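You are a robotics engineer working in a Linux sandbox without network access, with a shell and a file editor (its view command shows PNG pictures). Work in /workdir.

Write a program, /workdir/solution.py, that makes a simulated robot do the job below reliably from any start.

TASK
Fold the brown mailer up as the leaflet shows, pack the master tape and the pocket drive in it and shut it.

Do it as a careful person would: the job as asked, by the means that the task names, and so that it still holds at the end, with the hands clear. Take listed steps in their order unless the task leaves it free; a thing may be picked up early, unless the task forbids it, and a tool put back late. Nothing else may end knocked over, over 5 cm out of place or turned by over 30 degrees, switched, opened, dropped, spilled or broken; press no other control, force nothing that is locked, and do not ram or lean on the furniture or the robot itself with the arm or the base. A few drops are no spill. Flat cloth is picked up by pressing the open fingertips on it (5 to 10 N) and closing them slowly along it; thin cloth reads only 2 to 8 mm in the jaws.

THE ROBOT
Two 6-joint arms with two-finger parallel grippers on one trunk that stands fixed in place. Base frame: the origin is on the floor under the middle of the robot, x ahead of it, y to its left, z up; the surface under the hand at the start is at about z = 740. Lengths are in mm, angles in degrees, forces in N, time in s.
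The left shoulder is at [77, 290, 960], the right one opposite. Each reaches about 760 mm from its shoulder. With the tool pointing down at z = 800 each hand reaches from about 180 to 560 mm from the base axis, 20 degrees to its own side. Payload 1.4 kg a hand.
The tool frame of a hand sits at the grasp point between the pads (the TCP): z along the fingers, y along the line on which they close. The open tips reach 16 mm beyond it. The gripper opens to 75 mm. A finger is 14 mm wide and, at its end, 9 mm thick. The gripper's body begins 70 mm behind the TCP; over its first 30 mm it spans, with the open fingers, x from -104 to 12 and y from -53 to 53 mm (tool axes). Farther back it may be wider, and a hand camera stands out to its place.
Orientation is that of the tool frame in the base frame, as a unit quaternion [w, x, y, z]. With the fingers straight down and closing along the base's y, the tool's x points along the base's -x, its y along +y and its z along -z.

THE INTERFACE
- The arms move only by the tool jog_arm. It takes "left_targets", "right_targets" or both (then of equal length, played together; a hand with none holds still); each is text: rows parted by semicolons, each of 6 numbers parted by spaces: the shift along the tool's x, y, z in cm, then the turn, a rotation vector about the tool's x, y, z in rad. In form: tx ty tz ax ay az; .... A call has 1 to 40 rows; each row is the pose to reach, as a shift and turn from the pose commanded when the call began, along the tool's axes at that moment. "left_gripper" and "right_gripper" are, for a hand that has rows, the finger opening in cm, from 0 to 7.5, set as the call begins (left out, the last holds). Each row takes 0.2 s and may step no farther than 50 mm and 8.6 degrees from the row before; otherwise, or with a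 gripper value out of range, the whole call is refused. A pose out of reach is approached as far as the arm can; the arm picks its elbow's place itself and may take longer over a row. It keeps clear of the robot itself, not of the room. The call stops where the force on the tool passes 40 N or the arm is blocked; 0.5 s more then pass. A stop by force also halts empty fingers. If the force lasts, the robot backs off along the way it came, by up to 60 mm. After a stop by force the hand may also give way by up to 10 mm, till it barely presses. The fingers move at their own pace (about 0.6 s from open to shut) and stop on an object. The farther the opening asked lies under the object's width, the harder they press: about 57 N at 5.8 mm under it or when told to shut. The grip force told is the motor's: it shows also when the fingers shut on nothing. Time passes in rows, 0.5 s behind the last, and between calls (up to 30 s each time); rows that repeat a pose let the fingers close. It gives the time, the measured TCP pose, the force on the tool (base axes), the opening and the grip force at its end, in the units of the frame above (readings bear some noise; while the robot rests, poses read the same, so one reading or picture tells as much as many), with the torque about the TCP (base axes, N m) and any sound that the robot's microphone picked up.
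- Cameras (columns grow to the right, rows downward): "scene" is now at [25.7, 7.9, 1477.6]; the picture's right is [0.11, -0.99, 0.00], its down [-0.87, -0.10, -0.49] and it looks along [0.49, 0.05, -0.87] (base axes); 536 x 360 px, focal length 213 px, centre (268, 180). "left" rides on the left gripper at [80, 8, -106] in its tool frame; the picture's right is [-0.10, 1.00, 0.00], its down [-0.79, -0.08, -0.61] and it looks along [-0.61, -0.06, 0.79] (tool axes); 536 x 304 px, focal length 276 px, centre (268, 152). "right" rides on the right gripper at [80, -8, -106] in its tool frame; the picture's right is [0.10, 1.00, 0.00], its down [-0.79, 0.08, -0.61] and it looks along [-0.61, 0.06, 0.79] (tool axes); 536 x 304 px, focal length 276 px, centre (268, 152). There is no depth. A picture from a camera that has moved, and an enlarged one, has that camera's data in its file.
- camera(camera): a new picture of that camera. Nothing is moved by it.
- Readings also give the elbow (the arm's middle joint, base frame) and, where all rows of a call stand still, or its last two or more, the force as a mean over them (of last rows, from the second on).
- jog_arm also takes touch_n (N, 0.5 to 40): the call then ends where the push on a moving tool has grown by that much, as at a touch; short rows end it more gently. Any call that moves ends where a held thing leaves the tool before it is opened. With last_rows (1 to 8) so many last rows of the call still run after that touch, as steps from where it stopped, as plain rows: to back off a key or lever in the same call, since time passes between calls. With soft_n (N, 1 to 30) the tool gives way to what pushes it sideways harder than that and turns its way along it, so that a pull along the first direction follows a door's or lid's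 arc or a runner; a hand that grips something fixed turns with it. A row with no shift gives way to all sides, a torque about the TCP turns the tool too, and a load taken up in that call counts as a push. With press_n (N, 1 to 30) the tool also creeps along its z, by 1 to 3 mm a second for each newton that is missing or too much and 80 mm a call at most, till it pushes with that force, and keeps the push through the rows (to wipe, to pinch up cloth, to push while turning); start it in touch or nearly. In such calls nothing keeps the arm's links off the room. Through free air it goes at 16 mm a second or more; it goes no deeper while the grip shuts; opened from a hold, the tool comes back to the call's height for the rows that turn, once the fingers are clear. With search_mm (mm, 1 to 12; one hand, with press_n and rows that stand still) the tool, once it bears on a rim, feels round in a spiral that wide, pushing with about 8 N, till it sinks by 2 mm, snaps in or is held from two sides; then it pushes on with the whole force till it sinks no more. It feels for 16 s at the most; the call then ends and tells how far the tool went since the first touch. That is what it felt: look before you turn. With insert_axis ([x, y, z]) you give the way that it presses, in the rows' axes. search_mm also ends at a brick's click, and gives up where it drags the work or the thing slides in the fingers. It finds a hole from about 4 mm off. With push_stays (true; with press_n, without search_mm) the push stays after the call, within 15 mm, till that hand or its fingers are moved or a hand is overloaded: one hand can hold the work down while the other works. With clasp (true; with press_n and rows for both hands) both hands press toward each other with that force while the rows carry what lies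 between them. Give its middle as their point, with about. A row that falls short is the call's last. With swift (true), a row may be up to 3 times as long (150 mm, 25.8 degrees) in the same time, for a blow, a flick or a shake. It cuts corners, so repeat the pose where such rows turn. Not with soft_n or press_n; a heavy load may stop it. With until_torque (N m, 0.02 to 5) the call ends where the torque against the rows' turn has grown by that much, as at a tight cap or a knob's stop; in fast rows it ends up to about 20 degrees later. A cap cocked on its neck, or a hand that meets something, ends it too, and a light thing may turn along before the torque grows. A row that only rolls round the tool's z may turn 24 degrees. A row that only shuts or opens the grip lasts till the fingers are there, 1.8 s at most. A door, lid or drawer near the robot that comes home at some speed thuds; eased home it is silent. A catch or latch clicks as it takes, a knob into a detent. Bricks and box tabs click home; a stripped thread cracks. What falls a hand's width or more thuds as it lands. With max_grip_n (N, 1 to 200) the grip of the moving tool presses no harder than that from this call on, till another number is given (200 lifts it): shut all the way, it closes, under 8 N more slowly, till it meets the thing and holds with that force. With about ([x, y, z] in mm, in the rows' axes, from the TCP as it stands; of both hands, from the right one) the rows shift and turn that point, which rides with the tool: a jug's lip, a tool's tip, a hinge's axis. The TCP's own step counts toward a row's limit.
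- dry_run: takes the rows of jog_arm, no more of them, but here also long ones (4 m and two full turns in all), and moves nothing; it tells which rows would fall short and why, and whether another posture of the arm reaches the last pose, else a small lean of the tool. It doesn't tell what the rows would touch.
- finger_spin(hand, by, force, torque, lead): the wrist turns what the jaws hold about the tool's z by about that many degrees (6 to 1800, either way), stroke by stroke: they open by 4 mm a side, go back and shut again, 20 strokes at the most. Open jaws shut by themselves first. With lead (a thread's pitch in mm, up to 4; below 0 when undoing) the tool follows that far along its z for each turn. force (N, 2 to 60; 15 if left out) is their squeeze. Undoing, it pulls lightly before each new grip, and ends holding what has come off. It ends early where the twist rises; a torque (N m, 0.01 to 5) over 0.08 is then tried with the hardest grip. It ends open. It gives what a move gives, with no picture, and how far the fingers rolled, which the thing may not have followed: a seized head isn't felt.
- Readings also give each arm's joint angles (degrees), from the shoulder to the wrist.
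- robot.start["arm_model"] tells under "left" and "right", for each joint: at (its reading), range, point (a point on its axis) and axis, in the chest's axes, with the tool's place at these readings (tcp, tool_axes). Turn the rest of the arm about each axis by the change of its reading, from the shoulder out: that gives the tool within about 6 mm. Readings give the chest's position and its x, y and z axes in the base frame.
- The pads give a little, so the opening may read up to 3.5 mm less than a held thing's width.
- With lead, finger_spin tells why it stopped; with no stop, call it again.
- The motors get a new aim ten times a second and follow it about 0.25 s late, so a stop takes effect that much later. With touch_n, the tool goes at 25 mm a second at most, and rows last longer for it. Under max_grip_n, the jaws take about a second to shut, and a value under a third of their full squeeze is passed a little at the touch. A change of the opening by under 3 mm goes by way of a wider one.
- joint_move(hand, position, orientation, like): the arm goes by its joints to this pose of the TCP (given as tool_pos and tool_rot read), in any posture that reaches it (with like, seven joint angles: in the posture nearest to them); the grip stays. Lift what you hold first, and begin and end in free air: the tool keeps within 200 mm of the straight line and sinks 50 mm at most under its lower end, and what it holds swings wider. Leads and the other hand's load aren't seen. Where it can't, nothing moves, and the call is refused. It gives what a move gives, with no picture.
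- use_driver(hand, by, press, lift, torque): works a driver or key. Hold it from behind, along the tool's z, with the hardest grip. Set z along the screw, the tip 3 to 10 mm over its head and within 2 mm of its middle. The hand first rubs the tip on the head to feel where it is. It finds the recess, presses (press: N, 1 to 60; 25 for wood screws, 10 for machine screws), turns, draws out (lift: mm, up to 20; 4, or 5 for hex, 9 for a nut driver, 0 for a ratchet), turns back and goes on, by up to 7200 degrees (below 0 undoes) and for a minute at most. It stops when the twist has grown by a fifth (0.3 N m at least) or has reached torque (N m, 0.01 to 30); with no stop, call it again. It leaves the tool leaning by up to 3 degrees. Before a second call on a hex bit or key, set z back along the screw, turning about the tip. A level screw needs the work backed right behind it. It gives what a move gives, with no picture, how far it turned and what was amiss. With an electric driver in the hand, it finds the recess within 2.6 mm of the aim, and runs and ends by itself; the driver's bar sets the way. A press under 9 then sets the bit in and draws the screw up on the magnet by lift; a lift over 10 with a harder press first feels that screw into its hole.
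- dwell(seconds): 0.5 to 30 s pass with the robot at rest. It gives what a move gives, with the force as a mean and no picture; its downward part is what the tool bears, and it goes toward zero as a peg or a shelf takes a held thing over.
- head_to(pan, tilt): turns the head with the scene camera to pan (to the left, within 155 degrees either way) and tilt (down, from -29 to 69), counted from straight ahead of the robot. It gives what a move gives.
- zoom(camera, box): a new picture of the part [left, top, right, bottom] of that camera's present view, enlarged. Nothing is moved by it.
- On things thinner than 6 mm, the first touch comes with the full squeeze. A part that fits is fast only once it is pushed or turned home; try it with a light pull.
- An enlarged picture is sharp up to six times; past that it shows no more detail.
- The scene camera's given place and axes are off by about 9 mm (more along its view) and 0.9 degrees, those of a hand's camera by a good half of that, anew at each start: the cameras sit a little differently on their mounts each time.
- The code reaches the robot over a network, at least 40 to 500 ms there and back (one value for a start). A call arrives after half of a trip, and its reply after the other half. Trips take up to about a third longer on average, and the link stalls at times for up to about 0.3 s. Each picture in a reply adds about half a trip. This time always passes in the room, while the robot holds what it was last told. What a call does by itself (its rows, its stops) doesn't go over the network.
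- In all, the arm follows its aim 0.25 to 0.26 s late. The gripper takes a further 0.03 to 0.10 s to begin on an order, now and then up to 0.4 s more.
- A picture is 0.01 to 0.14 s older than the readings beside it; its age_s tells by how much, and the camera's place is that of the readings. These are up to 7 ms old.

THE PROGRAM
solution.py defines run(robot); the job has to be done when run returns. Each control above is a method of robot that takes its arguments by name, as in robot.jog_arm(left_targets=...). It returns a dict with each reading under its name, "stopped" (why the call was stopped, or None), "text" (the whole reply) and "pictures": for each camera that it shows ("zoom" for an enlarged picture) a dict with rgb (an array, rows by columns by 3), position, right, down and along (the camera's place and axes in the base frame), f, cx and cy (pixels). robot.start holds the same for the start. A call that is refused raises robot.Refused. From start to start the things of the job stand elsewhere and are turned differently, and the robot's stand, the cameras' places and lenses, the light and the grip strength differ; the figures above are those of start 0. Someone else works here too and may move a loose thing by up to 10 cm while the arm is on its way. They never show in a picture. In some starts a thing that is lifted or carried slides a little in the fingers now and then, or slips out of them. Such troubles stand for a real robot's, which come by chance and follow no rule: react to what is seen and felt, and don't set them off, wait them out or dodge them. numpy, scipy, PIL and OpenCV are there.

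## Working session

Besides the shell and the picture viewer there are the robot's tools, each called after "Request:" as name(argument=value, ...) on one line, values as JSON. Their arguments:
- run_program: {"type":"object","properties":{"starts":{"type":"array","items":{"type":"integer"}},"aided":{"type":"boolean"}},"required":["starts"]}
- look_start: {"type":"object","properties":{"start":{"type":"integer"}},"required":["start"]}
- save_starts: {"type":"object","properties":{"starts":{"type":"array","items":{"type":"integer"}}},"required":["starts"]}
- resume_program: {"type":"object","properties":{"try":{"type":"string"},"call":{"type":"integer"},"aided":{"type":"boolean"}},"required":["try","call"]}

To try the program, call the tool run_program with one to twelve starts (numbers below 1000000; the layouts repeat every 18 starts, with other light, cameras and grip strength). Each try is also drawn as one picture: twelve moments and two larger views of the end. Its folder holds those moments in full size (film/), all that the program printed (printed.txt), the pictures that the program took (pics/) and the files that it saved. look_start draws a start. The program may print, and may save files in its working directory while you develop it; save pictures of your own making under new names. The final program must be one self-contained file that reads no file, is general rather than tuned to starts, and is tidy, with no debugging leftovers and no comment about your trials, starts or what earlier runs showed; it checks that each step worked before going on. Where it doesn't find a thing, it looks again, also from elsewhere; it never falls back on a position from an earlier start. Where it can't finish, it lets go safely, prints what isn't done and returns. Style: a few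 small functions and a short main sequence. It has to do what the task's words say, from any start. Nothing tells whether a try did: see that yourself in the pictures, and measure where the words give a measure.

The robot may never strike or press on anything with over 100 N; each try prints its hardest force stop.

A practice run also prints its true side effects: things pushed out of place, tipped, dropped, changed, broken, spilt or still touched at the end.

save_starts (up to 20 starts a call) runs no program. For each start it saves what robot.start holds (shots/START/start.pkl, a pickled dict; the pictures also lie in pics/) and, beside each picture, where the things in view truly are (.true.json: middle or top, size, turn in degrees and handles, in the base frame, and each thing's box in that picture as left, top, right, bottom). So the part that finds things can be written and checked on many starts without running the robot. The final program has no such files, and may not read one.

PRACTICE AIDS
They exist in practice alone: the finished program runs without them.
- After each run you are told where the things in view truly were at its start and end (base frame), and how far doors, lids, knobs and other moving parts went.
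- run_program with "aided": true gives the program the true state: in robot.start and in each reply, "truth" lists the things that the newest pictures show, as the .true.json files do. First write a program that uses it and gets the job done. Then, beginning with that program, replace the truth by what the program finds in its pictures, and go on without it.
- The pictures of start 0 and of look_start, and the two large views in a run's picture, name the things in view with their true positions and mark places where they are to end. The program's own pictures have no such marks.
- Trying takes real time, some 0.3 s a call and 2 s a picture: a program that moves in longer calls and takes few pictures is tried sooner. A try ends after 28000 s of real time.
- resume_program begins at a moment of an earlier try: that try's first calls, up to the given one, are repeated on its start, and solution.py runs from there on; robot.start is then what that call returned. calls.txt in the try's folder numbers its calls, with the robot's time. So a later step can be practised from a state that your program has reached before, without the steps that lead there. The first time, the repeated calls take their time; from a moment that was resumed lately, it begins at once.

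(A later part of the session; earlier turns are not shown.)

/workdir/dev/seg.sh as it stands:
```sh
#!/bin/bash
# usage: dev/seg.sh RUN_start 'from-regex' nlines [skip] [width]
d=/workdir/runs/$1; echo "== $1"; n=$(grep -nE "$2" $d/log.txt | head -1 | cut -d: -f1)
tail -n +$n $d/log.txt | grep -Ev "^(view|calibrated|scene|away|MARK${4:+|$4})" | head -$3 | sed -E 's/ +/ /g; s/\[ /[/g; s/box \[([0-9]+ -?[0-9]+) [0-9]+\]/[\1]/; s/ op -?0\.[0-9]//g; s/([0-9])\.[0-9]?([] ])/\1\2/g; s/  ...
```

```bash
cd /workdir; for d in runs/055_start*; do echo == $d; grep -E '^(straddle|free|lid 24|lid 48|lid 58|lid 70|firm|open|home|tucked|STOPPED|shut .*tf|end)' $d/log.txt | grep -E 'tf=|STOPPED' | sed -E 's/t=[0-9]+ //; s/box \[[^]]*\] //; s/ LIMIT.*//' | cut -c1-170 | head -24; done
```

```text
== runs/055_start54
STOPPED stopped in row 1 (right hand): the held thing left the tool; the commanded pose is now the measured one
straddle  #413 -90/1 bw=82 l=4 tf=116 R [ 21.7  53.7 138.7] F [-1.5  2.1 -5. ] op 39.7
free      #414 -90/0 bw=82 l=4 tf=116 llw=101 rlw=101 R [ 22.4  52.1 138.5] F [-0.4  0.6 -7.1] op 39.4
lid 24    #415 -90/0 fw=85 bw=91 l=17 tf=116 llw=101 rlw=101 R [ 22.3  16.2 131.7] F [-0.6  1.5 -7.2] op 35.9
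lid 48    #416 -90/0 fw=85 bw=91 l=41 tf=116 llw=101 rlw=101 R [ 21.1  -8.9 111.7] F [-1.5  2.5 -5.1] op 35.8
lid 58    #417 -90/0 fw=85 bw=91 l=52 tf=116 llw=101 rlw=101 R [ 20.  -15.1  99.7] F [-0.4  1.8 -3.4] op 35.2
lid 70    #418 -89/0 fw=85 bw=91 l=64 tf=116 llw=101 rlw=101 R [ 20.5 -21.   84.6] F [-0.2  2.1 -3. ] op 34.9
firm      #419 -89/0 fw=85 bw=91 l=74 tf=112 llw=101 rlw=101 R [ 23.1 -28.7  74.2] F [ 1.4 -0.9 -2. ] op 32.6
open      #420 -89/0 fw=82 bw=91 l=70 tf=102 llw=101 rlw=101 R [ 25.1 -29.7  74.3] F [ 2.6 -1.9 -1.1] op 48.0
home      #422 -89/0 fw=82 bw=91 l=91 tf=88 llw=101 rlw=101 R [ 36.7 -42.7  66.1] F [-1.5 -0.4 -8.1] op 47.8
tucked    #423 -89/0 fw=82 bw=91 l=91 tf=88 llw=101 rlw=101 R [ 36.8 -43.8 133.5] F [0.7 0.2 0.9] op 47.9
shut      #433 -90/0 fw=90 bw=91 l=92 tf=88 llw=101 rlw=101 R [ -8.9 -22.6 127.7] F [ 0.8 -0.3  1.2] op 0.0
end       #438 -90/0 fw=90? bw=91? l=92? tf=88? llw=101 rlw=101
== runs/055_start55
STOPPED stopped in row 1 (right hand): the held thing left the tool; the commanded pose is now the measured one
straddle  #377 -93/2 bw=82 l=7 tf=116 R [ 22.2  52.4 138.8] F [-1.9  2.2 -5. ] op 41.3
free      #378 -93/0 bw=82 l=5 tf=116 llw=99 rlw=102 R [ 21.8  51.2 139.2] F [-0.1  0.4 -7. ] op 40.9
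lid 24    #379 -93/0 fw=86 bw=91 l=17 tf=116 llw=99 rlw=102 R [ 22.   15.4 131.5] F [-0.4  0.9 -6.8] op 39.2
lid 48    #380 -93/0 fw=86 bw=91 l=41 tf=116 llw=99 rlw=102 R [ 21.3 -10.7 110.5] F [-1.2  1.7 -4.7] op 39.1
lid 58    #381 -93/0 fw=86 bw=91 l=52 tf=116 llw=98 rlw=102 R [ 20.7 -16.2  99.1] F [-0.4  1.4 -3.8] op 39.2
lid 70    #382 -93/0 fw=86 bw=91 l=64 tf=116 llw=98 rlw=102 R [ 20.9 -22.2  83.7] F [-0.9  1.8 -3.4] op 39.1
firm      #383 -93/0 fw=86 bw=91 l=74 tf=116 llw=98 rlw=102 R [ 23.7 -28.   75.3] F [ 0.9 -0.5 -3.1] op 34.9
open      #384 -93/0 fw=82 bw=91 l=71 tf=103 llw=98 rlw=102 R [ 25.7 -30.   74.9] F [ 1.7 -1.3 -2.7] op 48.1
home      #386 -93/0 fw=82 bw=91 l=91 tf=88 llw=98 rlw=102 R [ 35.6 -43.5  68.3] F [-1.8 -0.6 -9.5] op 47.6
tucked    #387 -93/0 fw=82 bw=91 l=91 tf=88 llw=98 rlw=102 R [ 35.7 -43.9 135.1] F [1.  0.  1.2] op 47.5
shut      #397 -93/0 fw=89 bw=91 l=92 tf=88 llw=98 rlw=102 R [ -9.  -23.5 130.3] F [ 0.5 -0.   0.7] op 0.2
end       #402 -93/0 fw=89? bw=91? l=92? tf=88? llw=98 rlw=102?
== runs/055_start56
STOPPED stopped in row 1 (right hand): the held thing left the tool; the commanded pose is now the measured one
straddle  #354 -92/2 bw=83 l=6 tf=116 R [ 22.   53.4 141.4] F [-1.8  1.8 -5.7] op 35.8
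free      #355 -92/1 bw=83 l=4 tf=116 llw=99 rlw=102 R [ 22.6  52.6 141.3] F [-0.2 -0.  -7.1] op 35.8
lid 24    #356 -92/0 fw=85 bw=89 l=18 tf=116 llw=99 rlw=102 R [ 22.3  17.9 135.3] F [-0.6  0.5 -7.3] op 33.9
lid 48    #357 -92/0 fw=85 bw=89 l=42 tf=116 llw=99 rlw=102 R [ 23.6  -8.5 115.1] F [-2.6  2.1 -6.5] op 33.8
lid 58    #358 -91/0 fw=85 bw=90 l=52 tf=116 llw=99 rlw=102 R [ 20.  -16.5 103.1] F [-0.8  1.6 -4.3] op 33.4
lid 70    #359 -91/0 fw=85 bw=90 l=64 tf=116 llw=99 rlw=102 R [ 21.6 -23.2  88.2] F [-3.1  3.2 -6. ] op 33.4
firm      #360 -91/0 fw=85 bw=91 l=72 tf=110 llw=99 rlw=102 R [ 24.5 -32.   78.6] F [-0.1  0.1 -3.8] op 32.7
open      #361 -91/0 fw=82 bw=91 l=71 tf=98 llw=99 rlw=102 R [ 25.2 -33.3  76.1] F [ 1.9 -1.2 -2. ] op 47.6
home      #363 -91/0 fw=82 bw=91 l=91 tf=88 llw=99 rlw=102 R [ 37.3 -46.4  67.2] F [-1.9 -1.  -8.8] op 47.4
tucked    #364 -91/0 fw=82 bw=91 l=91 tf=88 llw=99 rlw=102 R [ 38.5 -48.5 134.2] F [0.7 0.1 1. ] op 47.7
shut      #374 -91/0 fw=90 bw=91 l=92 tf=88 llw=99 rlw=102 R [ -6.9 -22.9 130.1] F [ 0.3 -0.   0.7] op 0.1
end       #379 -91/0 fw=90? bw=91? l=92 tf=88? llw=99 rlw=102?
== runs/055_start57
STOPPED stopped in row 1 (right hand): the held thing left the tool; the commanded pose is now the measured one
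straddle  #465 -92/2 bw=82 l=4 tf=116 R [ 22.1  55.3 138.6] F [-1.2  1.4 -5. ] op 38.5
free      #466 -92/0 bw=82 l=3 tf=116 llw=99 rlw=98 R [ 22.9  54.3 139.1] F [-0.  -0.3 -7.1] op 38.3
lid 24    #467 -92/0 fw=89 bw=90 l=17 tf=116 llw=99 rlw=98 R [ 22.4  18.  131.7] F [-0.2  0.5 -7. ] op 35.6
lid 48    #468 -91/0 fw=89 bw=90 l=41 tf=116 llw=99 rlw=98 R [ 21.6  -8.3 111.7] F [-1.1  1.7 -5.1] op 35.5
lid 58    #469 -91/0 fw=89 bw=90 l=51 tf=116 llw=99 rlw=98 R [ 21.3 -13.7  99.7] F [-0.3  1.2 -3.7] op 35.6
lid 70    #470 -91/0 fw=89 bw=90 l=63 tf=116 llw=99 rlw=98 R [ 21.5 -21.1  84.5] F [-0.9  2.2 -4. ] op 35.3
STOPPED stopped in row 1 (right hand): the held thing left the tool; the commanded pose is now the measured one
STOPPED stopped in row 1 (right hand): the held thing left the tool; the commanded pose is now the measured one
firm      #473 -90/0 fw=89 bw=91 l=77 tf=100 llw=99 rlw=98 R [ 26.7 -31.7  71.3] F [-0.7  0.6 -3.8] op 32.5
open      #474 -90/0 fw=89 bw=91 l=85 tf=94 llw=99 rlw=98 R [ 38.  -40.5  59.9] F [ 0.3 -0.5 -1.1] op 47.6
home      #476 -90/0 fw=89 bw=91 l=91 tf=88 llw=99 rlw=98 R [ 38.  -44.6  65.1] F [-0.8 -1.  -7.7] op 47.0
tucked    #477 -90/0 fw=89 bw=91 l=91 tf=88 llw=99 rlw=98 R [ 39.8 -47.1 130.5] F [0.5 0.3 1.2] op 47.6
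shut      #489 -90/0 fw=90 bw=91 l=92 tf=87 llw=99 rlw=98 R [ -7.2 -22.5 127.5] F [0.4 0.1 0.9] op 0.0
end       #494 -90/0 fw=90? bw=91? l=92? tf=87? llw=99 rlw=98
== runs/055_start58
STOPPED stopped in row 2 (right hand): the held thing left the tool; the commanded pose is now the measured one
STOPPED stopped in row 1 (right hand): the held thing left the tool; the commanded pose is now the measured one
STOPPED stopped in row 1 (right hand): the held thing left the tool; the commanded pose is now the measured one
straddle  #349 -87/2 bw=84 l=5 tf=116 R [ 21.2  51.1 139.7] F [-1.4  1.9 -5.1] op 34.4
free      #350 -87/0 bw=83 l=4 tf=116 llw=98 rlw=98 R [ 21.2  49.  139.1] F [-0.2  0.8 -6.9] op 34.2
STOPPED stopped in row 5 (right hand): the held thing left the tool; the commanded pose is now the measured one
lid 24    #352 -88/0 fw=85 bw=91 l=13 tf=140 llw=91 rlw=96 R [ 26.1  15.4 120. ] F [ 0.2  0.  -3.5] op 30.8
lid 48    #353 -89/0 fw=85 bw=91 l=24 tf=146 llw=91 rlw=94 R [ 25.8   0.8 107.7] F [ 0.1 -1.4 -1.5] op 32.0
lid 58    #354 -88/0 fw=85 bw=91 l=34 tf=146 llw=91 rlw=92 R [ 24.7  -6.9 100.3] F [-0.9 -0.6 -2.3] op 31.9
lid 70    #355 -88/0 fw=85 bw=91 l=48 tf=146 llw=91 rlw=90 R [ 24.1 -15.7  89.2] F [-3.8  2.  -4.9] op 32.0
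firm      #356 -88/0 fw=85 bw=91 l=52 tf=145 llw=91 rlw=90 R [ 25.4 -17.2  86.4] F [-0.  -0.6 -3.7] op 32.0
open      #357 -88/0 fw=85 bw=91 l=56 tf=125 llw=91 rlw=90 R [ 25.3 -25.3  81.4] F [-0.8 -0.6 -4.5] op 48.5
home      #359 -88/1 fw=85 bw=91 l=60 tf=114 llw=91 rlw=90 R [ 24.1 -26.6  88.8] F [ -3.9  -0.5 -14.1] op 49.5
STOPPED stopped in row 5 (right hand): the held thing left the tool; the commanded pose is now the measured one
tucked    #361 -89/0 fw=85 bw=91 l=33 tf=86 llw=91 rlw=90 R [ 24.9 -27.  152.4] F [ 1.5 -0.5  2.2] op 47.9
straddle  #371 -83/0 bw=91 l=23 tf=148 R [ 21.9   6.1 118.3] F [-1.   2.6 -1.9] op 33.2
free      #375 -77/0 bw=91 l=37 tf=129 llw=91 rlw=90 R [ 23.6  -1.2 113.4] F [-0.4  0.8 -3.1] op 32.4
lid 24    #375 -77/0 fw=85 bw=91 l=37 tf=129 llw=91 rlw=90 R [ 23.6  -1.2 113.4] F [-0.4  0.8 -3.1] op 32.4
lid 48    #376 -77/0 fw=85 bw=91 l=42 tf=129 llw=91 rlw=90 R [ 24.3  -5.4 108.2] F [ 0.4  0.9 -2.3] op 32.4
lid 58    #377 -77/0 fw=85 bw=91 l=53 tf=128 llw=91 rlw=90 R [ 25.2 -14.2  97.5] F [ 0.6  0.7 -1.4] op 32.4
lid 70    #378 -77/0 fw=85 bw=91 l=63 tf=128 llw=91 rlw=90 R [ 26.  -20.8  84.7] F [ 0.3  0.4 -1.5] op 32.3
firm      #379 -78/0 fw=85 bw=91 l=71 tf=124 llw=91 rlw=90 R [ 28.2 -27.3  76.9] F [ 0.6 -0.1 -3.1] op 32.2
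open      #380 -79/0 fw=82 bw=91 l=70 tf=99 llw=91 rlw=90 R [ 30.5 -34.3  76.8] F [ 1.  -1.2 -1.6] op 47.6
home      #382 -79/0 fw=82 bw=91 l=91 tf=89 llw=91 rlw=90 R [ 42.1 -51.8  66.5] F [-0.4 -0.5 -5.3] op 47.1
== runs/055_start60
straddle  #358 -93/1 bw=82 l=5 tf=116 R [ 21.7  51.8 137.4] F [-1.4  1.3 -4.6] op 42.5
free      #359 -93/1 bw=82 l=4 tf=116 llw=101 rlw=82 R [ 21.5  50.8 136.6] F [ 0.2 -0.2 -6.6] op 42.2
lid 24    #360 -93/0 fw=86 bw=87 l=22 tf=116 llw=101 rlw=82 R [ 21.5  17.7 128.7] F [ 0.4  0.3 -6.5] op 39.5
lid 48    #361 -93/0 fw=86 bw=87 l=46 tf=116 llw=101 rlw=88 R [ 21.4  -7.9 106.8] F [ 0.7  0.6 -2.9] op 39.6
lid 58    #362 -93/0 fw=86 bw=88 l=55 tf=116 llw=101 rlw=88 R [ 22.1 -14.8  96. ] F [ 0.3  0.7 -2.8] op 39.1
lid 70    #363 -92/0 fw=86 bw=88 l=69 tf=116 llw=101 rlw=88 R [ 22.2 -21.9  81. ] F [-0.4  1.2 -2.8] op 34.6
firm      #364 -92/0 fw=86 bw=91 l=75 tf=113 llw=101 rlw=89 R [ 24.5 -29.4  71.3] F [ 1.1 -0.5 -2.8] op 32.2
open      #365 -93/0 fw=82 bw=91 l=71 tf=101 llw=101 rlw=89 R [ 26.7 -32.1  73.2] F [ 1.1 -1.4 -2. ] op 48.1
home      #367 -93/0 fw=82 bw=91 l=91 tf=88 llw=101 rlw=90 R [ 36.9 -44.5  66.2] F [-1.3 -1.2 -8.5] op 47.8
tucked    #368 -93/0 fw=82 bw=91 l=91 tf=88 llw=101 rlw=90 R [ 37.5 -45.6 133.5] F [0.6 0.2 0.8] op 48.0
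shut      #378 -95/0 fw=89 bw=91 l=92 tf=88 llw=101 rlw=90 R [ -6.9 -18.5 128.5] F [ 0.6 -0.1  0.9] op 0.0
end       #383 -95/0 fw=89? bw=91? l=92? tf=88? llw=101 rlw=90
== runs/055_start64
STOPPED stopped in row 3 (left hand): the held thing left the tool; the commanded pose is now the measured one
STOPPED stopped in row 1 (left hand): the held thing left the tool; the commanded pose is now the measured one
STOPPED stopped in row 2 (left hand): the held thing left the tool; the commanded pose is now the measured one
STOPPED stopped in row 1 (left hand): the held thing left the tool; the commanded pose is now the measured one
straddle  #382 -90/1 bw=82 l=6 tf=116 R [ 21.6  52.  139.2] F [-1.6  2.  -5.1] op 38.9
free      #383 -90/0 bw=82 l=4 tf=116 llw=102 rlw=98 R [ 22.   51.7 139.4] F [-0.4  0.4 -7.2] op 39.2
lid 24    #384 -90/0 fw=84 bw=89 l=20 tf=116 llw=102 rlw=98 R [ 22.   16.5 131.8] F [-0.4  1.2 -7.2] op 36.6
lid 48    #385 -90/0 fw=84 bw=90 l=44 tf=116 llw=102 rlw=98 R [ 20.9 -11.  111.3] F [-1.3  2.2 -5. ] op 36.0
lid 58    #386 -90/0 fw=84 bw=90 l=55 tf=116 llw=102 rlw=98 R [ 21.3 -16.8  99.9] F [-1.4  2.2 -4.9] op 35.5
lid 70    #387 -90/0 fw=84 bw=90 l=69 tf=116 llw=102 rlw=98 R [ 21.3 -23.1  82.8] F [-0.6  1.7 -3. ] op 35.0
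firm      #388 -90/0 fw=84 bw=91 l=76 tf=112 llw=101 rlw=98 R [ 22.8 -29.1  74.8] F [ 1.7 -0.9 -2.5] op 32.7
open      #389 -90/0 fw=82 bw=91 l=73 tf=103 llw=101 rlw=98 R [ 24.3 -30.   74. ] F [ 3.5 -2.6 -0.1] op 47.7
home      #391 -89/0 fw=82 bw=91 l=91 tf=88 llw=101 rlw=98 R [ 34.8 -42.9  67.8] F [-1.2 -0.6 -8.7] op 47.7
tucked    #392 -89/0 fw=82 bw=91 l=91 tf=88 llw=101 rlw=98 R [ 34.8 -44.3 135.9] F [0.6 0.1 0.7] op 47.8
shut      #402 -91/0 fw=89 bw=91 l=92 tf=88 llw=101 rlw=98 R [ -8.9 -22.1 129.5] F [ 0.8 -0.1  1.3] op 0.0
end       #407 -91/0 fw=89? bw=91? l=92? tf=88? llw=101 rlw=98
== runs/055_start68
STOPPED stopped in row 3 (left hand): the held thing left the tool; the commanded pose is now the measured one
STOPPED stopped in row 3 (left hand): the held thing left the tool; the commanded pose is now the measured one
STOPPED stopped in row 3 (left hand): the held thing left the tool; the commanded pose is now the measured one
STOPPED stopped in row 3 (left hand): the held thing left the tool; the commanded pose is now the measured one
== runs/055_start69
STOPPED stopped in row 3 (left hand): the held thing left the tool; the commanded pose is now the measured one
STOPPED stopped in row 1 (right hand): the held thing left the tool; the commanded pose is now the measured one
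straddle  #425 -90/2 bw=84 l=6 tf=116 R [ 20.9  49.5 140.3] F [-1.4  1.7 -5.1] op 39.4
free      #426 -90/0 bw=84 l=4 tf=116 llw=100 rlw=99 R [ 21.6  48.4 140.1] F [-0.1 -0.  -7. ] op 39.1
lid 24    #427 -90/0 fw=86 bw=91 l=17 tf=116 llw=100 rlw=99 R [ 20.6  12.9 132.4] F [-0.2  0.7 -6.8] op 37.8
lid 48    #428 -90/0 fw=86 bw=91 l=41 tf=116 llw=100 rlw=99 R [ 20.9 -11.5 111.5] F [-1.4  1.8 -5.3] op 37.6
lid 58    #429 -90/0 fw=86 bw=91 l=52 tf=116 llw=100 rlw=99 R [ 20.5 -18.   98.9] F [-0.9  1.3 -4. ] op 37.5
lid 70    #430 -90/0 fw=86 bw=91 l=64 tf=116 llw=100 rlw=99 R [ 20.8 -25.   83. ] F [-1.8  1.9 -4.3] op 37.5
firm      #431 -90/0 fw=86 bw=91 l=73 tf=116 llw=99 rlw=99 R [ 22.3 -31.2  75.6] F [ 0.9 -0.7 -2.9] op 33.4
open      #432 -90/0 fw=82 bw=91 l=71 tf=103 llw=99 rlw=99 R [ 25.3 -31.5  74.4] F [ 0.9 -1.4 -2.6] op 48.4
home      #434 -90/0 fw=82 bw=91 l=91 tf=88 llw=99 rlw=99 R [ 34.  -43.2  68. ] F [-2.3 -1.  -9.6] op 47.7
tucked    #435 -90/0 fw=82 bw=91 l=91 tf=88 llw=99 rlw=99 R [ 33.7 -44.1 135.1] F [1.1 0.1 1.1] op 48.0
shut      #445 -90/0 fw=90 bw=91 l=92 tf=87 llw=99 rlw=99 R [-10.2 -21.7 128.5] F [ 1.4 -0.2  1.5] op 0.7
end       #450 -90/0 fw=90? bw=91? l=92 tf=87? llw=99 rlw=99
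== runs/055_start71
STOPPED stopped in row 1 (right hand): the held thing left the tool; the commanded pose is now the measured one
straddle  #363 -87/1 bw=84 l=5 tf=116 R [ 21.5  49.4 140.8] F [-2.1  2.3 -5.3] op 37.2
free      #364 -87/0 bw=84 l=4 tf=116 llw=98 rlw=100 R [ 22.   49.5 141.1] F [-0.5  0.4 -7. ] op 37.2
lid 24    #365 -87/0 fw=85 bw=91 l=18 tf=116 llw=98 rlw=100 R [ 21.2  13.3 133.4] F [-0.5  1.1 -6.9] op 35.9
lid 48    #366 -87/0 fw=85 bw=91 l=42 tf=116 llw=98 rlw=100 R [ 21.3 -12.7 112.4] F [-2.   2.1 -5.3] op 35.6
lid 58    #367 -86/0 fw=85 bw=91 l=53 tf=116 llw=98 rlw=100 R [ 20.4 -18.5 100. ] F [-0.9  1.6 -3.9] op 35.1
lid 70    #368 -86/0 fw=85 bw=91 l=65 tf=116 llw=98 rlw=100 R [ 21.  -24.6  84. ] F [-1.1  1.8 -3.5] op 35.5
STOPPED stopped in row 1 (right hand): the held thing left the tool; the commanded pose is now the measured one
STOPPED stopped in row 1 (right hand): the held thing left the tool; the commanded pose is now the measured one
firm      #371 -86/0 fw=84 bw=91 l=76 tf=98 llw=98 rlw=100 R [ 22.5 -32.   75.8] F [ 0.9 -0.1 -2.9] op 31.8
open      #372 -85/0 fw=82 bw=91 l=87 tf=91 llw=98 rlw=100 R [ 32.6 -45.4  60.6] F [ 1.5 -0.4 -0.4] op 48.1
home      #374 -85/0 fw=82 bw=91 l=91 tf=88 llw=98 rlw=100 R [ 35.2 -49.3  67.1] F [-2.1  0.2 -9.4] op 47.5
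tucked    #375 -85/0 fw=82 bw=91 l=91 tf=88 llw=98 rlw=100 R [ 36.6 -51.8 131. ] F [1.1 0.4 1.9] op 47.5
shut      #387 -86/0 fw=89 bw=91 l=92 tf=88 llw=98 rlw=100 R [ -9.9 -23.8 129.2] F [ 0.8 -0.2  1.1] op 0.0
end       #392 -86/0 fw=89? bw=91? l=92? tf=88? llw=98 rlw=100
== runs/055_start75
straddle  #471 -91/2 bw=82 l=4 tf=116 R [ 21.9  55.4 142.9] F [-1.8  1.4 -5.7] op 33.7
free      #472 -91/1 bw=82 l=4 tf=116 llw=100 rlw=97 R [ 23.8  56.3 142.7] F [-0.1 -0.6 -7.2] op 33.7
lid 24    #473 -91/0 fw=89 bw=90 l=15 tf=116 llw=100 rlw=97 R [ 22.7  18.1 136.7] F [-0.7  0.6 -7.4] op 32.6
lid 48    #474 -91/0 fw=89 bw=91 l=38 tf=116 llw=100 rlw=97 R [ 22.4 -11.5 117.2] F [-2.5  2.3 -6.6] op 32.6
lid 58    #475 -91/0 fw=89 bw=91 l=48 tf=116 llw=100 rlw=97 R [ 21.  -17.6 105.1] F [-2.2  2.7 -5.9] op 32.3
STOPPED stopped in row 4 (right hand): the held thing left the tool; the commanded pose is now the measured one
STOPPED stopped in row 1 (right hand): the held thing left the tool; the commanded pose is now the measured one
lid 70    #478 -90/0 fw=89 bw=91 l=65 tf=105 llw=100 rlw=97 R [ 18.9 -24.8  86.6] F [ 1.3 -0.  -1.5] op 31.4
firm      #479 -90/0 fw=89 bw=91 l=77 tf=100 llw=100 rlw=97 R [ 22.8 -34.3  72.6] F [ 1.7 -1.2 -1.6] op 32.0
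open      #480 -90/0 fw=89 bw=91 l=86 tf=93 llw=100 rlw=97 R [ 37.5 -47.7  58.8] F [ 1.2 -1.2  0.7] op 47.8
home      #482 -90/0 fw=89 bw=91 l=91 tf=88 llw=100 rlw=97 R [ 38.2 -49.9  66. ] F [-1.3 -1.  -8. ] op 47.6
tucked    #483 -90/0 fw=89 bw=91 l=91 tf=88 llw=100 rlw=97 R [ 39.9 -51.7 129.9] F [0.7 0.4 1.7] op 47.6
shut      #495 -90/0 fw=90 bw=91 l=92 tf=88 llw=100 rlw=97 R [ -8.4 -22.8 128.4] F [ 0.6 -0.1  1.1] op 0.1
end       #500 -90/0 fw=90? bw=91? l=92? tf=88? llw=100 rlw=97
== runs/055_start87
straddle  #408 -88/5 bw=83 l=6 tf=116 R [ 21.1  57.2 143.7] F [-2.5  1.9 -6.1] op 35.7
free      #409 -88/3 bw=83 l=3 tf=116 llw=100 rlw=98 R [ 22.1  56.7 143.5] F [-0.6  0.2 -7. ] op 35.7
lid 24    #410 -88/0 fw=85 bw=86 l=22 tf=116 llw=99 rlw=98 R [ 21.9  19.6 136.8] F [-0.9  1.  -6.9] op 32.9
lid 48    #411 -88/0 fw=85 bw=86 l=46 tf=116 llw=99 rlw=98 R [ 22.6  -8.4 115.5] F [-1.2  1.4 -4.4] op 32.8
lid 58    #412 -87/0 fw=85 bw=86 l=56 tf=116 llw=99 rlw=98 R [ 22.2 -16.5 103.4] F [-0.9  1.5 -3.6] op 32.4
lid 70    #413 -87/0 fw=85 bw=86 l=68 tf=116 llw=99 rlw=98 R [ 22.1 -24.7  88.9] F [-2.   2.  -3.7] op 31.9
STOPPED stopped in row 1 (right hand): the held thing left the tool; the commanded pose is now the measured one
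firm      #415 -87/0 fw=85 bw=88 l=79 tf=95 llw=99 rlw=98 R [ 27.3 -34.1  76.2] F [-0.5  0.2 -3.5] op 31.1
open      #416 -87/0 fw=82 bw=88 l=78 tf=94 llw=99 rlw=98 R [ 29.1 -36.5  74.2] F [ 1.8 -1.4 -0.6] op 48.5
home      #418 -87/0 fw=82 bw=88 l=95 tf=84 llw=99 rlw=98 R [ 37.1 -48.6  67. ] F [-0.6 -1.3 -6.5] op 48.3
tucked    #419 -87/0 fw=82 bw=88 l=95 tf=84 llw=99 rlw=98 R [ 40.3 -50.4 128.7] F [0.4 0.7 2. ] op 48.4
shut      #431 -87/0 fw=91 bw=88 l=95 tf=85 llw=99 rlw=98 R [ -8.  -23.6 129.6] F [0.7 0.  0.8] op 0.1
end       #436 -87/0 fw=91? bw=88? l=95 tf=85? llw=99 rlw=98
```

```bash
cd /workdir; dev/seg.sh 055_start58 '^MARK wings' 70 '^  TEXT|^rock' 210; cat loc/b1.py; cat loc/a5.py; cat /tmp/l.sh
```

```text
== 055_start58
push 1 #347 [378 20] -87/0 bw=84 l=4 tf=100 R [23 59 151] F [-0 0 -2] op 53.7
push 2 #348 [378 20] -87/0 bw=84 l=4 tf=116 R [21 55 135] F [-1 1 -4 ] op 54.0
straddle #349 [379 20] -87/2 bw=84 l=5 tf=116 R [21 51 139] F [-1 1 -5] op 34.4
free #350 [379 20] -87/0 bw=83 l=4 tf=116 llw=98 rlw=98 R [21 49 139] F [-0 0 -6] op 34.2
STOPPED stopped in row 5 (right hand): the held thing left the tool; the commanded pose is now the measured one
lid 24 #352 [372 21] -88/0 fw=85 bw=91 l=13 tf=140 llw=91 rlw=96 R [26 15 120 ] F [0 0 -3] op 30.8
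lid 48 #353 [369 20] -89/0 fw=85 bw=91 l=24 tf=146 llw=91 rlw=94 R [25 0 107] F [0 -1 -1] op 32.0
lid 58 #354 [369 20] -88/0 fw=85 bw=91 l=34 tf=146 llw=91 rlw=92 R [24 -6 100] F [-0 -0 -2] op 31.9
lid 70 #355 [369 21] -88/0 fw=85 bw=91 l=48 tf=146 llw=91 rlw=90 R [24 -15 89] F [-3 2 -4] op 32.0
firm #356 [369 21] -88/0 fw=85 bw=91 l=52 tf=145 llw=91 rlw=90 R [25 -17 86] F [-0 -0 -3] op 32.0
open #357 [369 20] -88/0 fw=85 bw=91 l=56 tf=125 llw=91 rlw=90 R [25 -25 81] F [-0 -0 -4] op 48.5
home #359 [369 21] -88/1 fw=85 bw=91 l=60 tf=114 llw=91 rlw=90 R [24 -26 88] F [-3 -0 -14] op 49.5
STOPPED stopped in row 5 (right hand): the held thing left the tool; the commanded pose is now the measured one
tucked #361 [370 22] -89/0 fw=85 bw=91 l=33 tf=86 llw=91 rlw=90 R [24 -27 152] F [1 -0 2] op 47.9
look #366 fit 0.89 box [373 22 740] -89 err [3 0] -0 tilt 0 fw=82(85?) bw=92(91?) l=38(33?) tf=88(86) rlw=97(90) llw=100(91) 
push 1 #369 [354 19] -83/0 bw=91 l=30 tf=114 R [26 -8 135 ] F [0 1 -1] op 54.0
push 2 #370 [354 18] -83/0 bw=91 l=30 tf=141 R [23 5 117] F [-1 2 -1] op 54.0
straddle #371 [354 18] -83/0 bw=91 l=23 tf=148 R [21 6 118] F [-1 2 -1] op 33.2
free #375 [368 20] -77/0 bw=91 l=37 tf=129 llw=91 rlw=90 R [23 -1 113] F [-0 0 -3] op 32 LIMIT {'left': (6, [6, 41, 52, 88, 38, -80])}
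lid 24 #375 [368 20] -77/0 fw=85 bw=91 l=37 tf=129 llw=91 rlw=90 R [23 -1 113] F [-0 0 -3] op 32.4
lid 48 #376 [368 20] -77/0 fw=85 bw=91 l=42 tf=129 llw=91 rlw=90 R [24 -5 108] F [0 0 -2] op 32.4
lid 58 #377 [368 20] -77/0 fw=85 bw=91 l=53 tf=128 llw=91 rlw=90 R [25 -14 97] F [0 0 -1] op 32.4
lid 70 #378 [368 20] -77/0 fw=85 bw=91 l=63 tf=128 llw=91 rlw=90 R [26 -20 84] F [0 0 -1] op 32.3
firm #379 [366 18] -78/0 fw=85 bw=91 l=71 tf=124 llw=91 rlw=90 R [28 -27 76] F [0 -0 -3] op 32.2
open #380 [363 16] -79/0 fw=82 bw=91 l=70 tf=99 llw=91 rlw=90 R [30 -34 76] F [1 -1 -1] op 47.6
home #382 [361 14] -79/0 fw=82 bw=91 l=91 tf=89 llw=91 rlw=90 R [42 -51 66] F [-0 -0 -5] op 47.1
tucked #383 [361 14] -79/0 fw=82 bw=91 l=68 tf=99 llw=91 rlw=90 R [42 -51 133] F [0 0 0] op 47.6
look #386 fit 0.90 box [364 15 740] -79 err [3 1] 0 tilt 0 fw=82(82?) bw=92(91?) l=52(68?) tf=91(99?) rlw=98(90) llw=99(91) 
push 1 #389 [329 4] -70/0 bw=91 l=68 tf=99 R [28 -14 128] F [-1 1 -1] op 53.7
push 2 #390 [329 4] -70/0 bw=91 l=68 tf=99 R [23 10 116] F [-0 0 -0] op 53.7
straddle #391 [329 4] -70/0 bw=91 l=68 tf=99 R [24 10 115] F [-0 0 -0] op 31.4
free #395 [329 4] -70/0 bw=91 l=68 tf=99 llw=91 rlw=90 R [32 -1 98] F [-1 1 -1] op 31.4
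lid 24 #395 [329 4] -70/0 fw=82 bw=91 l=68 tf=99 llw=91 rlw=90 R [32 -1 98] F [-1 1 -1] op 31.4
lid 48 #395 [329 4] -70/0 fw=82 bw=91 l=68 tf=99 llw=91 rlw=90 R [32 -1 98] F [-1 1 -1] op 31.4
lid 58 #395 [329 4] -70/0 fw=82 bw=91 l=68 tf=99 llw=91 rlw=90 R [32 -1 98] F [-1 1 -1] op 31.4
lid 70 #396 [329 4] -70/0 fw=82 bw=91 l=70 tf=99 llw=91 rlw=90 R [31 -6 94] F [-2 2 -2] op 31.4
firm #397 [322 -2] -73/0 fw=82 bw=91 l=86 tf=92 llw=91 rlw=90 R [37 -17 79] F [-0 0 -2] op 31.1
open #398 [310 -6] -77/0 fw=82 bw=91 l=84 tf=94 llw=91 rlw=90 R [37 -32 80] F [1 -1 0] op 48.2
home #400 [310 -7] -77/0 fw=82 bw=91 l=74 tf=98 llw=91 rlw=90 R [46 -48 76] F [0 -0 -1] op 48.6
tucked #401 [310 -7] -77/0 fw=82 bw=91 l=69 tf=99 llw=91 rlw=90 R [46 -50 144] F [0 0 0] op 48.4
look #404 fit 0.43 box [356 5 740] -77 err [46 12] -0 tilt 0 fw=81(82?) bw=92(91?) l=41(69?) tf=89(99?) rlw=97(90) llw=96(91) 
look #405 fit 0.92 box [312 -3 740] -77 err [2 3] -0 tilt 0 fw=80(82?) bw=92(91?) l=67(69?) tf=86(99?) rlw=98(90) llw=100(91) 
push 1 #408 [292 -18] -65/0 bw=91 l=47 tf=127 R [24 -32 105] F [-1 2 -0] op 54 LIMIT {'right': (11, [42, -57, 174, 8, 60, -80])}
push 2 #409 [291 -20] -63/0 bw=91 l=45 tf=152 R [20 -7 98] F [-2 3 -1] op 54.7
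straddle #410 [292 -21] -62/0 bw=91 l=42 tf=160 R [21 -6 98] F [-1 2 -0] op 32.1
free #414 [310 -17] -73/0 bw=91 l=57 tf=137 llw=91 rlw=90 R [22 -16 85] F [0 0 -1 ] op 32.4
lid 24 #414 [310 -17] -73/0 fw=82 bw=91 l=57 tf=137 llw=91 rlw=90 R [22 -16 85] F [0 0 -1 ] op 32.4
lid 48 #414 [310 -17] -73/0 fw=82 bw=91 l=57 tf=137 llw=91 rlw=90 R [22 -16 85] F [0 0 -1 ] op 32.4
lid 58 #414 [310 -17] -73/0 fw=82 bw=91 l=57 tf=137 llw=91 rlw=90 R [22 -16 85] F [0 0 -1 ] op 32.4
lid 70 #414 [310 -17] -73/0 fw=82 bw=91 l=57 tf=137 llw=91 rlw=90 R [22 -16 85] F [0 0 -1 ] op 32.4
firm #415 [307 -23] -73/0 fw=82 bw=91 l=76 tf=130 llw=91 rlw=90 R [27 -30 68] F [0 -0 -1] op 32.7
open #416 [305 -25] -73/0 fw=82 bw=91 l=70 tf=100 llw=91 rlw=90 R [33 -36 75 ] F [1 -1 0] op 47.9
home #418 [305 -25] -73/0 fw=82 bw=91 l=86 tf=95 llw=91 rlw=90 R [42 -48 72] F [0 -0 -2] op 47.8
tucked #419 [305 -25] -73/0 fw=82 bw=91 l=60 tf=98 llw=91 rlw=90 R [42 -49 140 ] F [0 -0 1 ] op 47.8
look #422 fit 0.95 box [308 -24 740] -73 err [3 0] -0 tilt 0 fw=79(82?) bw=92(91?) l=52(60) tf=91(98) rlw=98(90) llw=99(91) 
push 1 #425 [287 -34] -67/0 bw=91 l=44 tf=121 R [23 -25 124] F [-0 2 -0] op 53.8
push 2 #426 [288 -34] -66/0 bw=91 l=41 tf=150 R [21 -3 110 ] F [-1 3 -2] op 53.8
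straddle #427 [287 -38] -62/3 bw=91 l=34 tf=153 R [22 -0 111] F [-1 3 -1] op 33.3
free #431 [310 -29] -62/0 bw=91 l=53 tf=120 llw=91 rlw=90 R [26 -14 98] F [-1 1 -2] op 31.9
lid 24 #431 [310 -29] -62/0 fw=82 bw=91 l=53 tf=120 llw=91 rlw=90 R [26 -14 98] F [-1 1 -2] op 31.9
lid 48 #431 [310 -29] -62/0 fw=82 bw=91 l=53 tf=120 llw=91 rlw=90 R [26 -14 98] F [-1 1 -2] op 31.9
lid 58 #431 [310 -29] -62/0 fw=82 bw=91 l=53 tf=120 llw=91 rlw=90 R [26 -14 98] F [-1 1 -2] op 31.9
lid 70 #432 [310 -30] -62/0 fw=82 bw=91 l=64 tf=118 llw=91 rlw=90 R [28 -21 85] F [-1 2 -2] op 31.9
firm #433 [306 -36] -63/0 fw=82 bw=91 l=78 tf=102 llw=91 rlw=90 R [34 -35 70] F [-0 0 -2] op 31.7
open #434 [299 -40] -66/0 fw=82 bw=91 l=70 tf=98 llw=91 rlw=90 R [33 -40 76] F [-0 0 -2] op 47.7
home #436 [299 -40] -66/0 fw=82 bw=91 l=87 tf=95 llw=91 rlw=90 R [41 -50 71] F [0 -0 -2] op 47.8
tucked #437 [298 -40] -66/0 fw=82 bw=91 l=56 tf=95 llw=91 rlw=90 R [41 -52 140 ] F [0 0 0] op 47.8
look #440 fit 0.94 box [301 -39 740] -65 err [3 0] 0 tilt 0 fw=79(82) bw=92(91?) l=53(56) tf=92(95) rlw=98(90) llw=102(91?) 
GAVE UP Failed could not tuck the lid in
# batch test of tuck_in: python3 loc/b1.py  (env CODE = file with overrides)
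exec(open('/workdir/loc/h.py').read())
import multiprocessing as mp
if 'CODE' in os.environ: exec(open(os.environ['CODE']).read())
def one(case):
    dy, dz, mu, pre = case
    s = Sim(mu_t=.42, mu_f=mu); s.quiet = 1
    job = resume(s, 'wings'); s.preset(**{**dict(llw=(172, 99), rlw=(172, 99)), **pre}); job.hands.dwell(1)
    out = []
    def look_(job, unsure=None):
        job.hands.note(job.robot.dwell(.3)); m = TRUTH['brown mailer']; job.box = Frame([*m['centre'][:2], 740], turn(Z, m['yaw'])) @ Frame((0, dy, dz)); job.angle = {n: TRUTH[n]['now'] for n in job.angle}
    def rep(job, tag, names='', *sides):
        a = s.angles(); p, R = s.box(); tilt = np.degrees(np.arccos(min(1, R[2, 2])))
        if tag in TAGS: out.append('%s %.0f/%.0f/%.0f%s' % (tag.replace(' ', ''), a['back wall'], a['lid'], a['tuck flap'], ' T%.0f' % tilt if tilt > 2 else '') + (' F%.1f' % np.linalg.norm(job.hands.arm[1].force()) if tag[:4] == 'push' else ' op%.0f' % job.hands.arm[1].opening if tag == 'straddle' else ''))
    globals()['look'] = look_; globals()['report'] = rep
    look_(job); p0 = s.box()[0].copy(); a = s.angles(); out.append('%.0f/%.0f/%.0f' % (a['back wall'], a['lid'], a['tuck flap']))
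    try: straddle(job); tuck_in(job)
    except Failed as e: out.append('FAILED')
    return '%3d %3d %.1f ' % case[:3] + ' | '.join(out) + ' moved %.0f' % np.linalg.norm(s.box()[0] - p0)
TAGS = os.environ.get('TAGS', 'push 1,push 2,push 78,push 108,straddle,lid 24,lid 58,lid 70,tucked').split(',')
CASES = [(dy, dz, mu, pre) for mu, pre in ((1., dict(tf=(112, 52))), (.8, dict(tf=(108, 48)))) for dy, dz in ((0, 0), (7, 0), (-7, 0), (4, 4), (-4, -4))]
CASES = globals().get("MORE", CASES)
with mp.Pool(2) as P:
    for r in P.map(one, CASES, 1): builtins.print(r)
def main(job):
    if 'S' in os.environ: job.robot.preset(**eval('dict(%s)' % os.environ['S'])); job.hands.dwell(1)
    job.angle.update({n: TRUTH[n]['now'] for n in job.angle if n in TRUTH})
    look(job)
    shut(job)
l() { python3 loc/t2.py $1 2>&1 | grep -v '^look\|^saw' | sed -E 's/ +/ /g; s/ (R|L) \[[^]]*\] F \[[^]]*\] op -?[0-9.]+//g; s/ [LR]\.f\|[a-z]+//g; s/ NEAR$//; s/ #[0-9]+ t=[0-9]+ box//' | cut -c1-220; }
lf() { python3 loc/t2.py $1 2>&1 | grep -v '^look\|^saw' | sed -E 's/ +/ /g; s/ NEAR$//; s/ #[0-9]+ t=[0-9]+ box//; s/([0-9])\.[0-9]?([] ])/\1\2/g' | cut -c1-220; }
```

```bash
cd /workdir; for d in runs/055_start* runs/054_start*; do echo -n "$d "; awk '/^MARK tuck/{f=1} /^MARK wings/{f=0} f' $d/log.txt | grep -E '^(pinch|rest)' | sed -E 's/^(pinch|rest) .*(llw=[^ ]+) (rlw=[^ ]+) [RL] \[[^]]*\] F \[[^]]*\] op ([0-9.]+).*/\1 \2 \3 \4;/' | tr '\n' ' '; echo; done
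```

```text
runs/055_start54 pinch llw=0? rlw=170 8.9; rest llw=0? rlw=101 51.9; pinch llw=171 rlw=101? 8.4; rest llw=101 rlw=101 51.6; 
runs/055_start55 pinch llw=0? rlw=164 12.7; rest llw=0? rlw=101 52.1; pinch llw=0? rlw=171 9.2; rest llw=0? rlw=102 52.1; pinch llw=168 rlw=102? 8.9; rest llw=99 rlw=102 52.3; 
runs/055_start56 pinch llw=1? rlw=172 7.9; rest llw=1? rlw=102 51.7; pinch llw=169 rlw=102? 9.5; rest llw=99 rlw=102 52.4; 
runs/055_start57 pinch llw=0? rlw=168 8.8; rest llw=0? rlw=98 51.9; pinch llw=169 rlw=98? 8.8; rest llw=100 rlw=98 52.3; 
runs/055_start58 pinch llw=0? rlw=167 9.2; rest llw=0? rlw=98 51.6; pinch llw=168 rlw=98? 9.7; rest llw=98 rlw=98 52.0; 
runs/055_start60 pinch llw=0? rlw=171 8.3; rest llw=0? rlw=81 52.1; pinch llw=171 rlw=81? 7.6; rest llw=101 rlw=82 52.5; 
runs/055_start64 pinch llw=0? rlw=168 8.6; rest llw=0? rlw=98 52.0; pinch llw=169 rlw=98? 9.6; rest llw=102 rlw=98 52.1; 
runs/055_start68 
runs/055_start69 pinch llw=0? rlw=169 9.5; rest llw=0? rlw=99 51.6; pinch llw=169 rlw=99? 8.8; rest llw=100 rlw=99 51.9; 
runs/055_start71 pinch llw=0? rlw=169 9.1; rest llw=0? rlw=100 51.5; pinch llw=172 rlw=100? 6.7; rest llw=98 rlw=100 51.8; 
runs/055_start75 pinch llw=0? rlw=167 8.8; rest llw=0? rlw=98 52.4; pinch llw=169 rlw=97? 8.6; rest llw=100 rlw=97 52.0; 
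runs/055_start87 pinch llw=0? rlw=164 12.6; rest llw=0? rlw=98 52.2; pinch llw=172 rlw=98? 7.5; rest llw=100 rlw=98 52.0; 
runs/054_start138 pinch llw=0? rlw=167 8.6; rest llw=0? rlw=98 52.1; pinch llw=168 rlw=98? 9.4; rest llw=99 rlw=98 51.8; 
runs/054_start37 pinch llw=0? rlw=166 8.9; rest llw=0? rlw=97 52.1; pinch llw=168 rlw=97? 9.0; rest llw=98 rlw=97 51.6; 
runs/054_start38 pinch llw=0? rlw=172 7.7; rest llw=0? rlw=102 51.7; pinch llw=170 rlw=102? 8.4; rest llw=100 rlw=102 52.2; 
runs/054_start39 pinch llw=0? rlw=168 9.2; rest llw=0? rlw=99 52.0; pinch llw=168 rlw=98? 9.4; rest llw=98 rlw=98 52.2; 
runs/054_start41 pinch llw=0? rlw=167 9.3; rest llw=0? rlw=98 51.9; pinch llw=171 rlw=98? 8.5; rest llw=100 rlw=98 51.7; 
runs/054_start43 pinch llw=0? rlw=172 7.5; rest llw=0? rlw=100 52.1; pinch llw=172 rlw=100? 7.7; rest llw=99 rlw=100 51.3; 
runs/054_start44 pinch llw=1? rlw=172 6.7; rest llw=1? rlw=98 52.0; pinch llw=171 rlw=98? 8.4; rest llw=100 rlw=98 52.4; 
runs/054_start45 pinch llw=1? rlw=164 11.6; rest llw=1? rlw=101 52.5; pinch llw=172 rlw=100? 7.5; rest llw=102 rlw=100 51.5; 
runs/054_start47 pinch llw=0? rlw=166 9.2; rest llw=0? rlw=97 51.7; pinch llw=168 rlw=97? 9.3; rest llw=99 rlw=97 52.4; 
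runs/054_start49 pinch llw=0? rlw=167 9.2; rest llw=0? rlw=92 51.8; pinch llw=168 rlw=92? 9.4; rest llw=99 rlw=92 51.8; 
runs/054_start51 
runs/054_start52 pinch llw=-0? rlw=168 9.1; rest llw=-0? rlw=99 51.4; pinch llw=168 rlw=99? 9.1; rest llw=99 rlw=99 52.2; 
```

```bash
cd /workdir; for d in runs/054_start* runs/053_start*; do echo -n "${d#runs/} "; awk '/^MARK wings/{f=1} f' $d/log.txt | grep -E '^(straddle|lid 24|lid 58|lid 70|firm|tucked)' | head -6 | sed -E 's/^(straddle|lid ..|firm|tucked) .*(l=[^ ]+) (tf=[^ ]+).* op ([0-9.]+).*/\1 \2 \3 \4;/' | tr '\n' ' '; echo; done; sed -n 1,200p loc/sim.py | grep -n "def \|wing" | head -40
```

```text
054_start138 straddle l=6 tf=116 40.9; lid 24 l=19 tf=116 40.2; lid 58 l=56 tf=116 38.2; lid 70 l=70 tf=116 38.3; firm l=74 tf=116 35.5; tucked l=91 tf=88 48.5; 
054_start37 straddle l=-4 tf=65 47.1; 
054_start38 straddle l=-3 tf=42 31.5; straddle l=27 tf=116 35.5; straddle l=16 tf=55 32.0; straddle l=8 tf=70 52.4; straddle l=8 tf=69 52.3; 
054_start39 straddle l=6 tf=116 44.8; straddle l=4 tf=116 44.7; lid 24 l=18 tf=116 41.7; lid 58 l=53 tf=116 41.3; lid 70 l=65 tf=116 41.1; firm l=67 tf=116 39.9; 
054_start41 straddle l=7 tf=116 41.4; straddle l=7 tf=116 42.0; straddle l=7 tf=116 43.0; lid 24 l=21 tf=116 40.7; lid 58 l=56 tf=116 40.8; lid 70 l=69 tf=116 39.6; 
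054_start43 straddle l=5 tf=116 41.1; lid 24 l=21 tf=116 38.5; lid 58 l=57 tf=116 38.4; lid 70 l=69 tf=116 37.9; firm l=70 tf=116 36.7; tucked l=91 tf=88 47.5; 
054_start44 straddle l=6 tf=116 47.9; lid 24 l=22 tf=116 45.0; lid 58 l=56 tf=116 44.4; lid 70 l=69 tf=116 43.4; firm l=70 tf=116 42.6; tucked l=91 tf=88 48.1; 
054_start45 straddle l=6 tf=116 41.6; straddle l=5 tf=116 44.3; lid 24 l=20 tf=116 43.1; lid 58 l=57 tf=116 41.9; lid 70 l=69 tf=116 41.1; firm l=73 tf=116 38.1; 
054_start47 straddle l=6 tf=116 46.2; lid 24 l=24 tf=116 41.3; lid 58 l=58 tf=116 40.3; lid 70 l=71 tf=116 39.8; firm l=75 tf=116 36.6; tucked l=92 tf=88 47.7; 
054_start49 straddle l=7 tf=116 42.5; lid 24 l=18 tf=116 41.2; lid 58 l=53 tf=116 40.8; lid 70 l=66 tf=116 40.2; firm l=69 tf=116 39.0; tucked l=92 tf=88 47.8; 
054_start51 
054_start52 straddle l=5 tf=116 43.1; lid 24 l=19 tf=116 40.3; lid 58 l=53 tf=116 39.7; lid 70 l=65 tf=116 39.1; firm l=72 tf=116 35.6; tucked l=91 tf=88 47.6; 
053_start120 straddle l=8 tf=66 36.5; lid 24 l=49 tf=65 36.7; lid 58 l=76 tf=64 36.3; lid 70 l=83 tf=52 35.8; firm l=84 tf=48 36.1; straddle l=67 tf=63 35.9; 
053_start18 straddle l=5 tf=116 36.5; lid 24 l=24 tf=116 36.2; lid 58 l=56 tf=111 36.0; lid 70 l=68 tf=109 36.0; firm l=69 tf=109 35.8; 
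053_start19 straddle l=5 tf=116 36.7; lid 24 l=30 tf=116 37.5; lid 58 l=61 tf=110 36.1; lid 70 l=72 tf=108 36.2; firm l=75 tf=103 36.0; 
053_start21 straddle l=4 tf=116 36.1; lid 24 l=26 tf=116 36.1; lid 58 l=50 tf=116 36.2; lid 70 l=63 tf=114 36.0; firm l=68 tf=110 36.0; straddle l=92 tf=88 36.0; 
053_start22 straddle l=4 tf=116 36.5; lid 24 l=29 tf=116 36.4; lid 58 l=52 tf=115 36.4; lid 70 l=63 tf=114 36.5; firm l=70 tf=104 36.2; 
053_start24 straddle l=5 tf=116 36.4; lid 24 l=28 tf=116 36.3; lid 58 l=51 tf=115 36.2; lid 70 l=62 tf=114 36.3; firm l=72 tf=105 36.2; 
053_start26 straddle l=27 tf=62 36.4; lid 24 l=44 tf=62 35.8; lid 58 l=76 tf=62 36.0; lid 70 l=85 tf=52 36.0; firm l=85 tf=51 35.7; straddle l=70 tf=58 36.0; 
053_start28 straddle l=5 tf=116 36.0; lid 24 l=31 tf=116 36.0; lid 58 l=58 tf=115 36.0; lid 70 l=70 tf=114 36.1; firm l=72 tf=112 36.3; 
053_start32 straddle l=4 tf=116 36.1; lid 24 l=25 tf=116 36.1; lid 58 l=56 tf=113 36.1; lid 70 l=69 tf=112 36.1; firm l=70 tf=100 35.7; 
053_start33 
053_start34 
053_start35 straddle l=5 tf=116 36.4; lid 24 l=31 tf=116 36.5; lid 58 l=57 tf=112 35.9; lid 70 l=68 tf=111 36.3; firm l=70 tf=108 36.4; 
6:def S(v,k=1e-3): return ' '.join('%.6g'%(x*k) for x in np.ravel(v))
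7:def mir(P,sx=1,sy=1): return [(x*sx,y*sy) for x,y in P]
8:def rect(x0,x1,y0,y1): return [(x0,y0),(x1,y0),(x1,y1),(x0,y1)]
21:    PAN[n+' lid wing']=('lid',(72*s,0),ax,90,[mir(WING,s)])
25:def boxv(x0,x1,y0,y1,z0,z1): return np.array([(x,y,z) for x in(x0,x1) for y in(y0,y1) for z in(z0,z1)],float)
26:def cylv(a,b,r,n=10):
29:def finger(s,tt=8.):
32:def handv(side):
38:    def __init__(s,box=(340,0,-90),seed=0,err=0.,mu_t=.5,mu_c=.4,mu_f=1.,items=((330,-300,0),(440,-300,0)),tt=8.,tab=1.5,kscale=1.):
40:        def G(name,V,cls,rgb,extra=''):
42:        def panel(n):
80:    def creases(s):
87:    def tabs(s):
95:    def wait(s,t):
104:    def contacts(s,minF=.15,skip=True):
112:    def note_hits(s):
115:    def watch(s):
131:    def opening(s,h): return float(s.d.joint(h+' f1').qpos[0]+s.d.joint(h+' f-1').qpos[0])*1000
132:    def true_tool(s,h): return s.kin[h].fk(s.d.qpos[s.aq[h]])
133:    def box(s): b=s.d.body('floor'); return b.xpos*1000,b.xmat.reshape(3,3).copy()
134:    def angles(s): return dict(zip(s.H,np.degrees(s.d.qpos[s.hq])))
135:    def truth(s):
140:    def F(s,h):
143:    def read(s,stopped=None):
149:    def jog_arm(s,**a):
174:    def dwell(s,seconds):
178:    def joint_move(s,hand,position,orientation,like=None):
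183:    def camera(s,camera): r=s.read(); r['pictures'][camera]=None; return r
184:    def zoom(s,camera,box): r=s.read(); r['pictures']['zoom']=None; return r
185:    def save(s):
188:    def restore(s,st):
191:    def preset(s,**mx):
198:    def render(s,az,el,at=(0,0,50),span=380,W=400,Hh=300):
```

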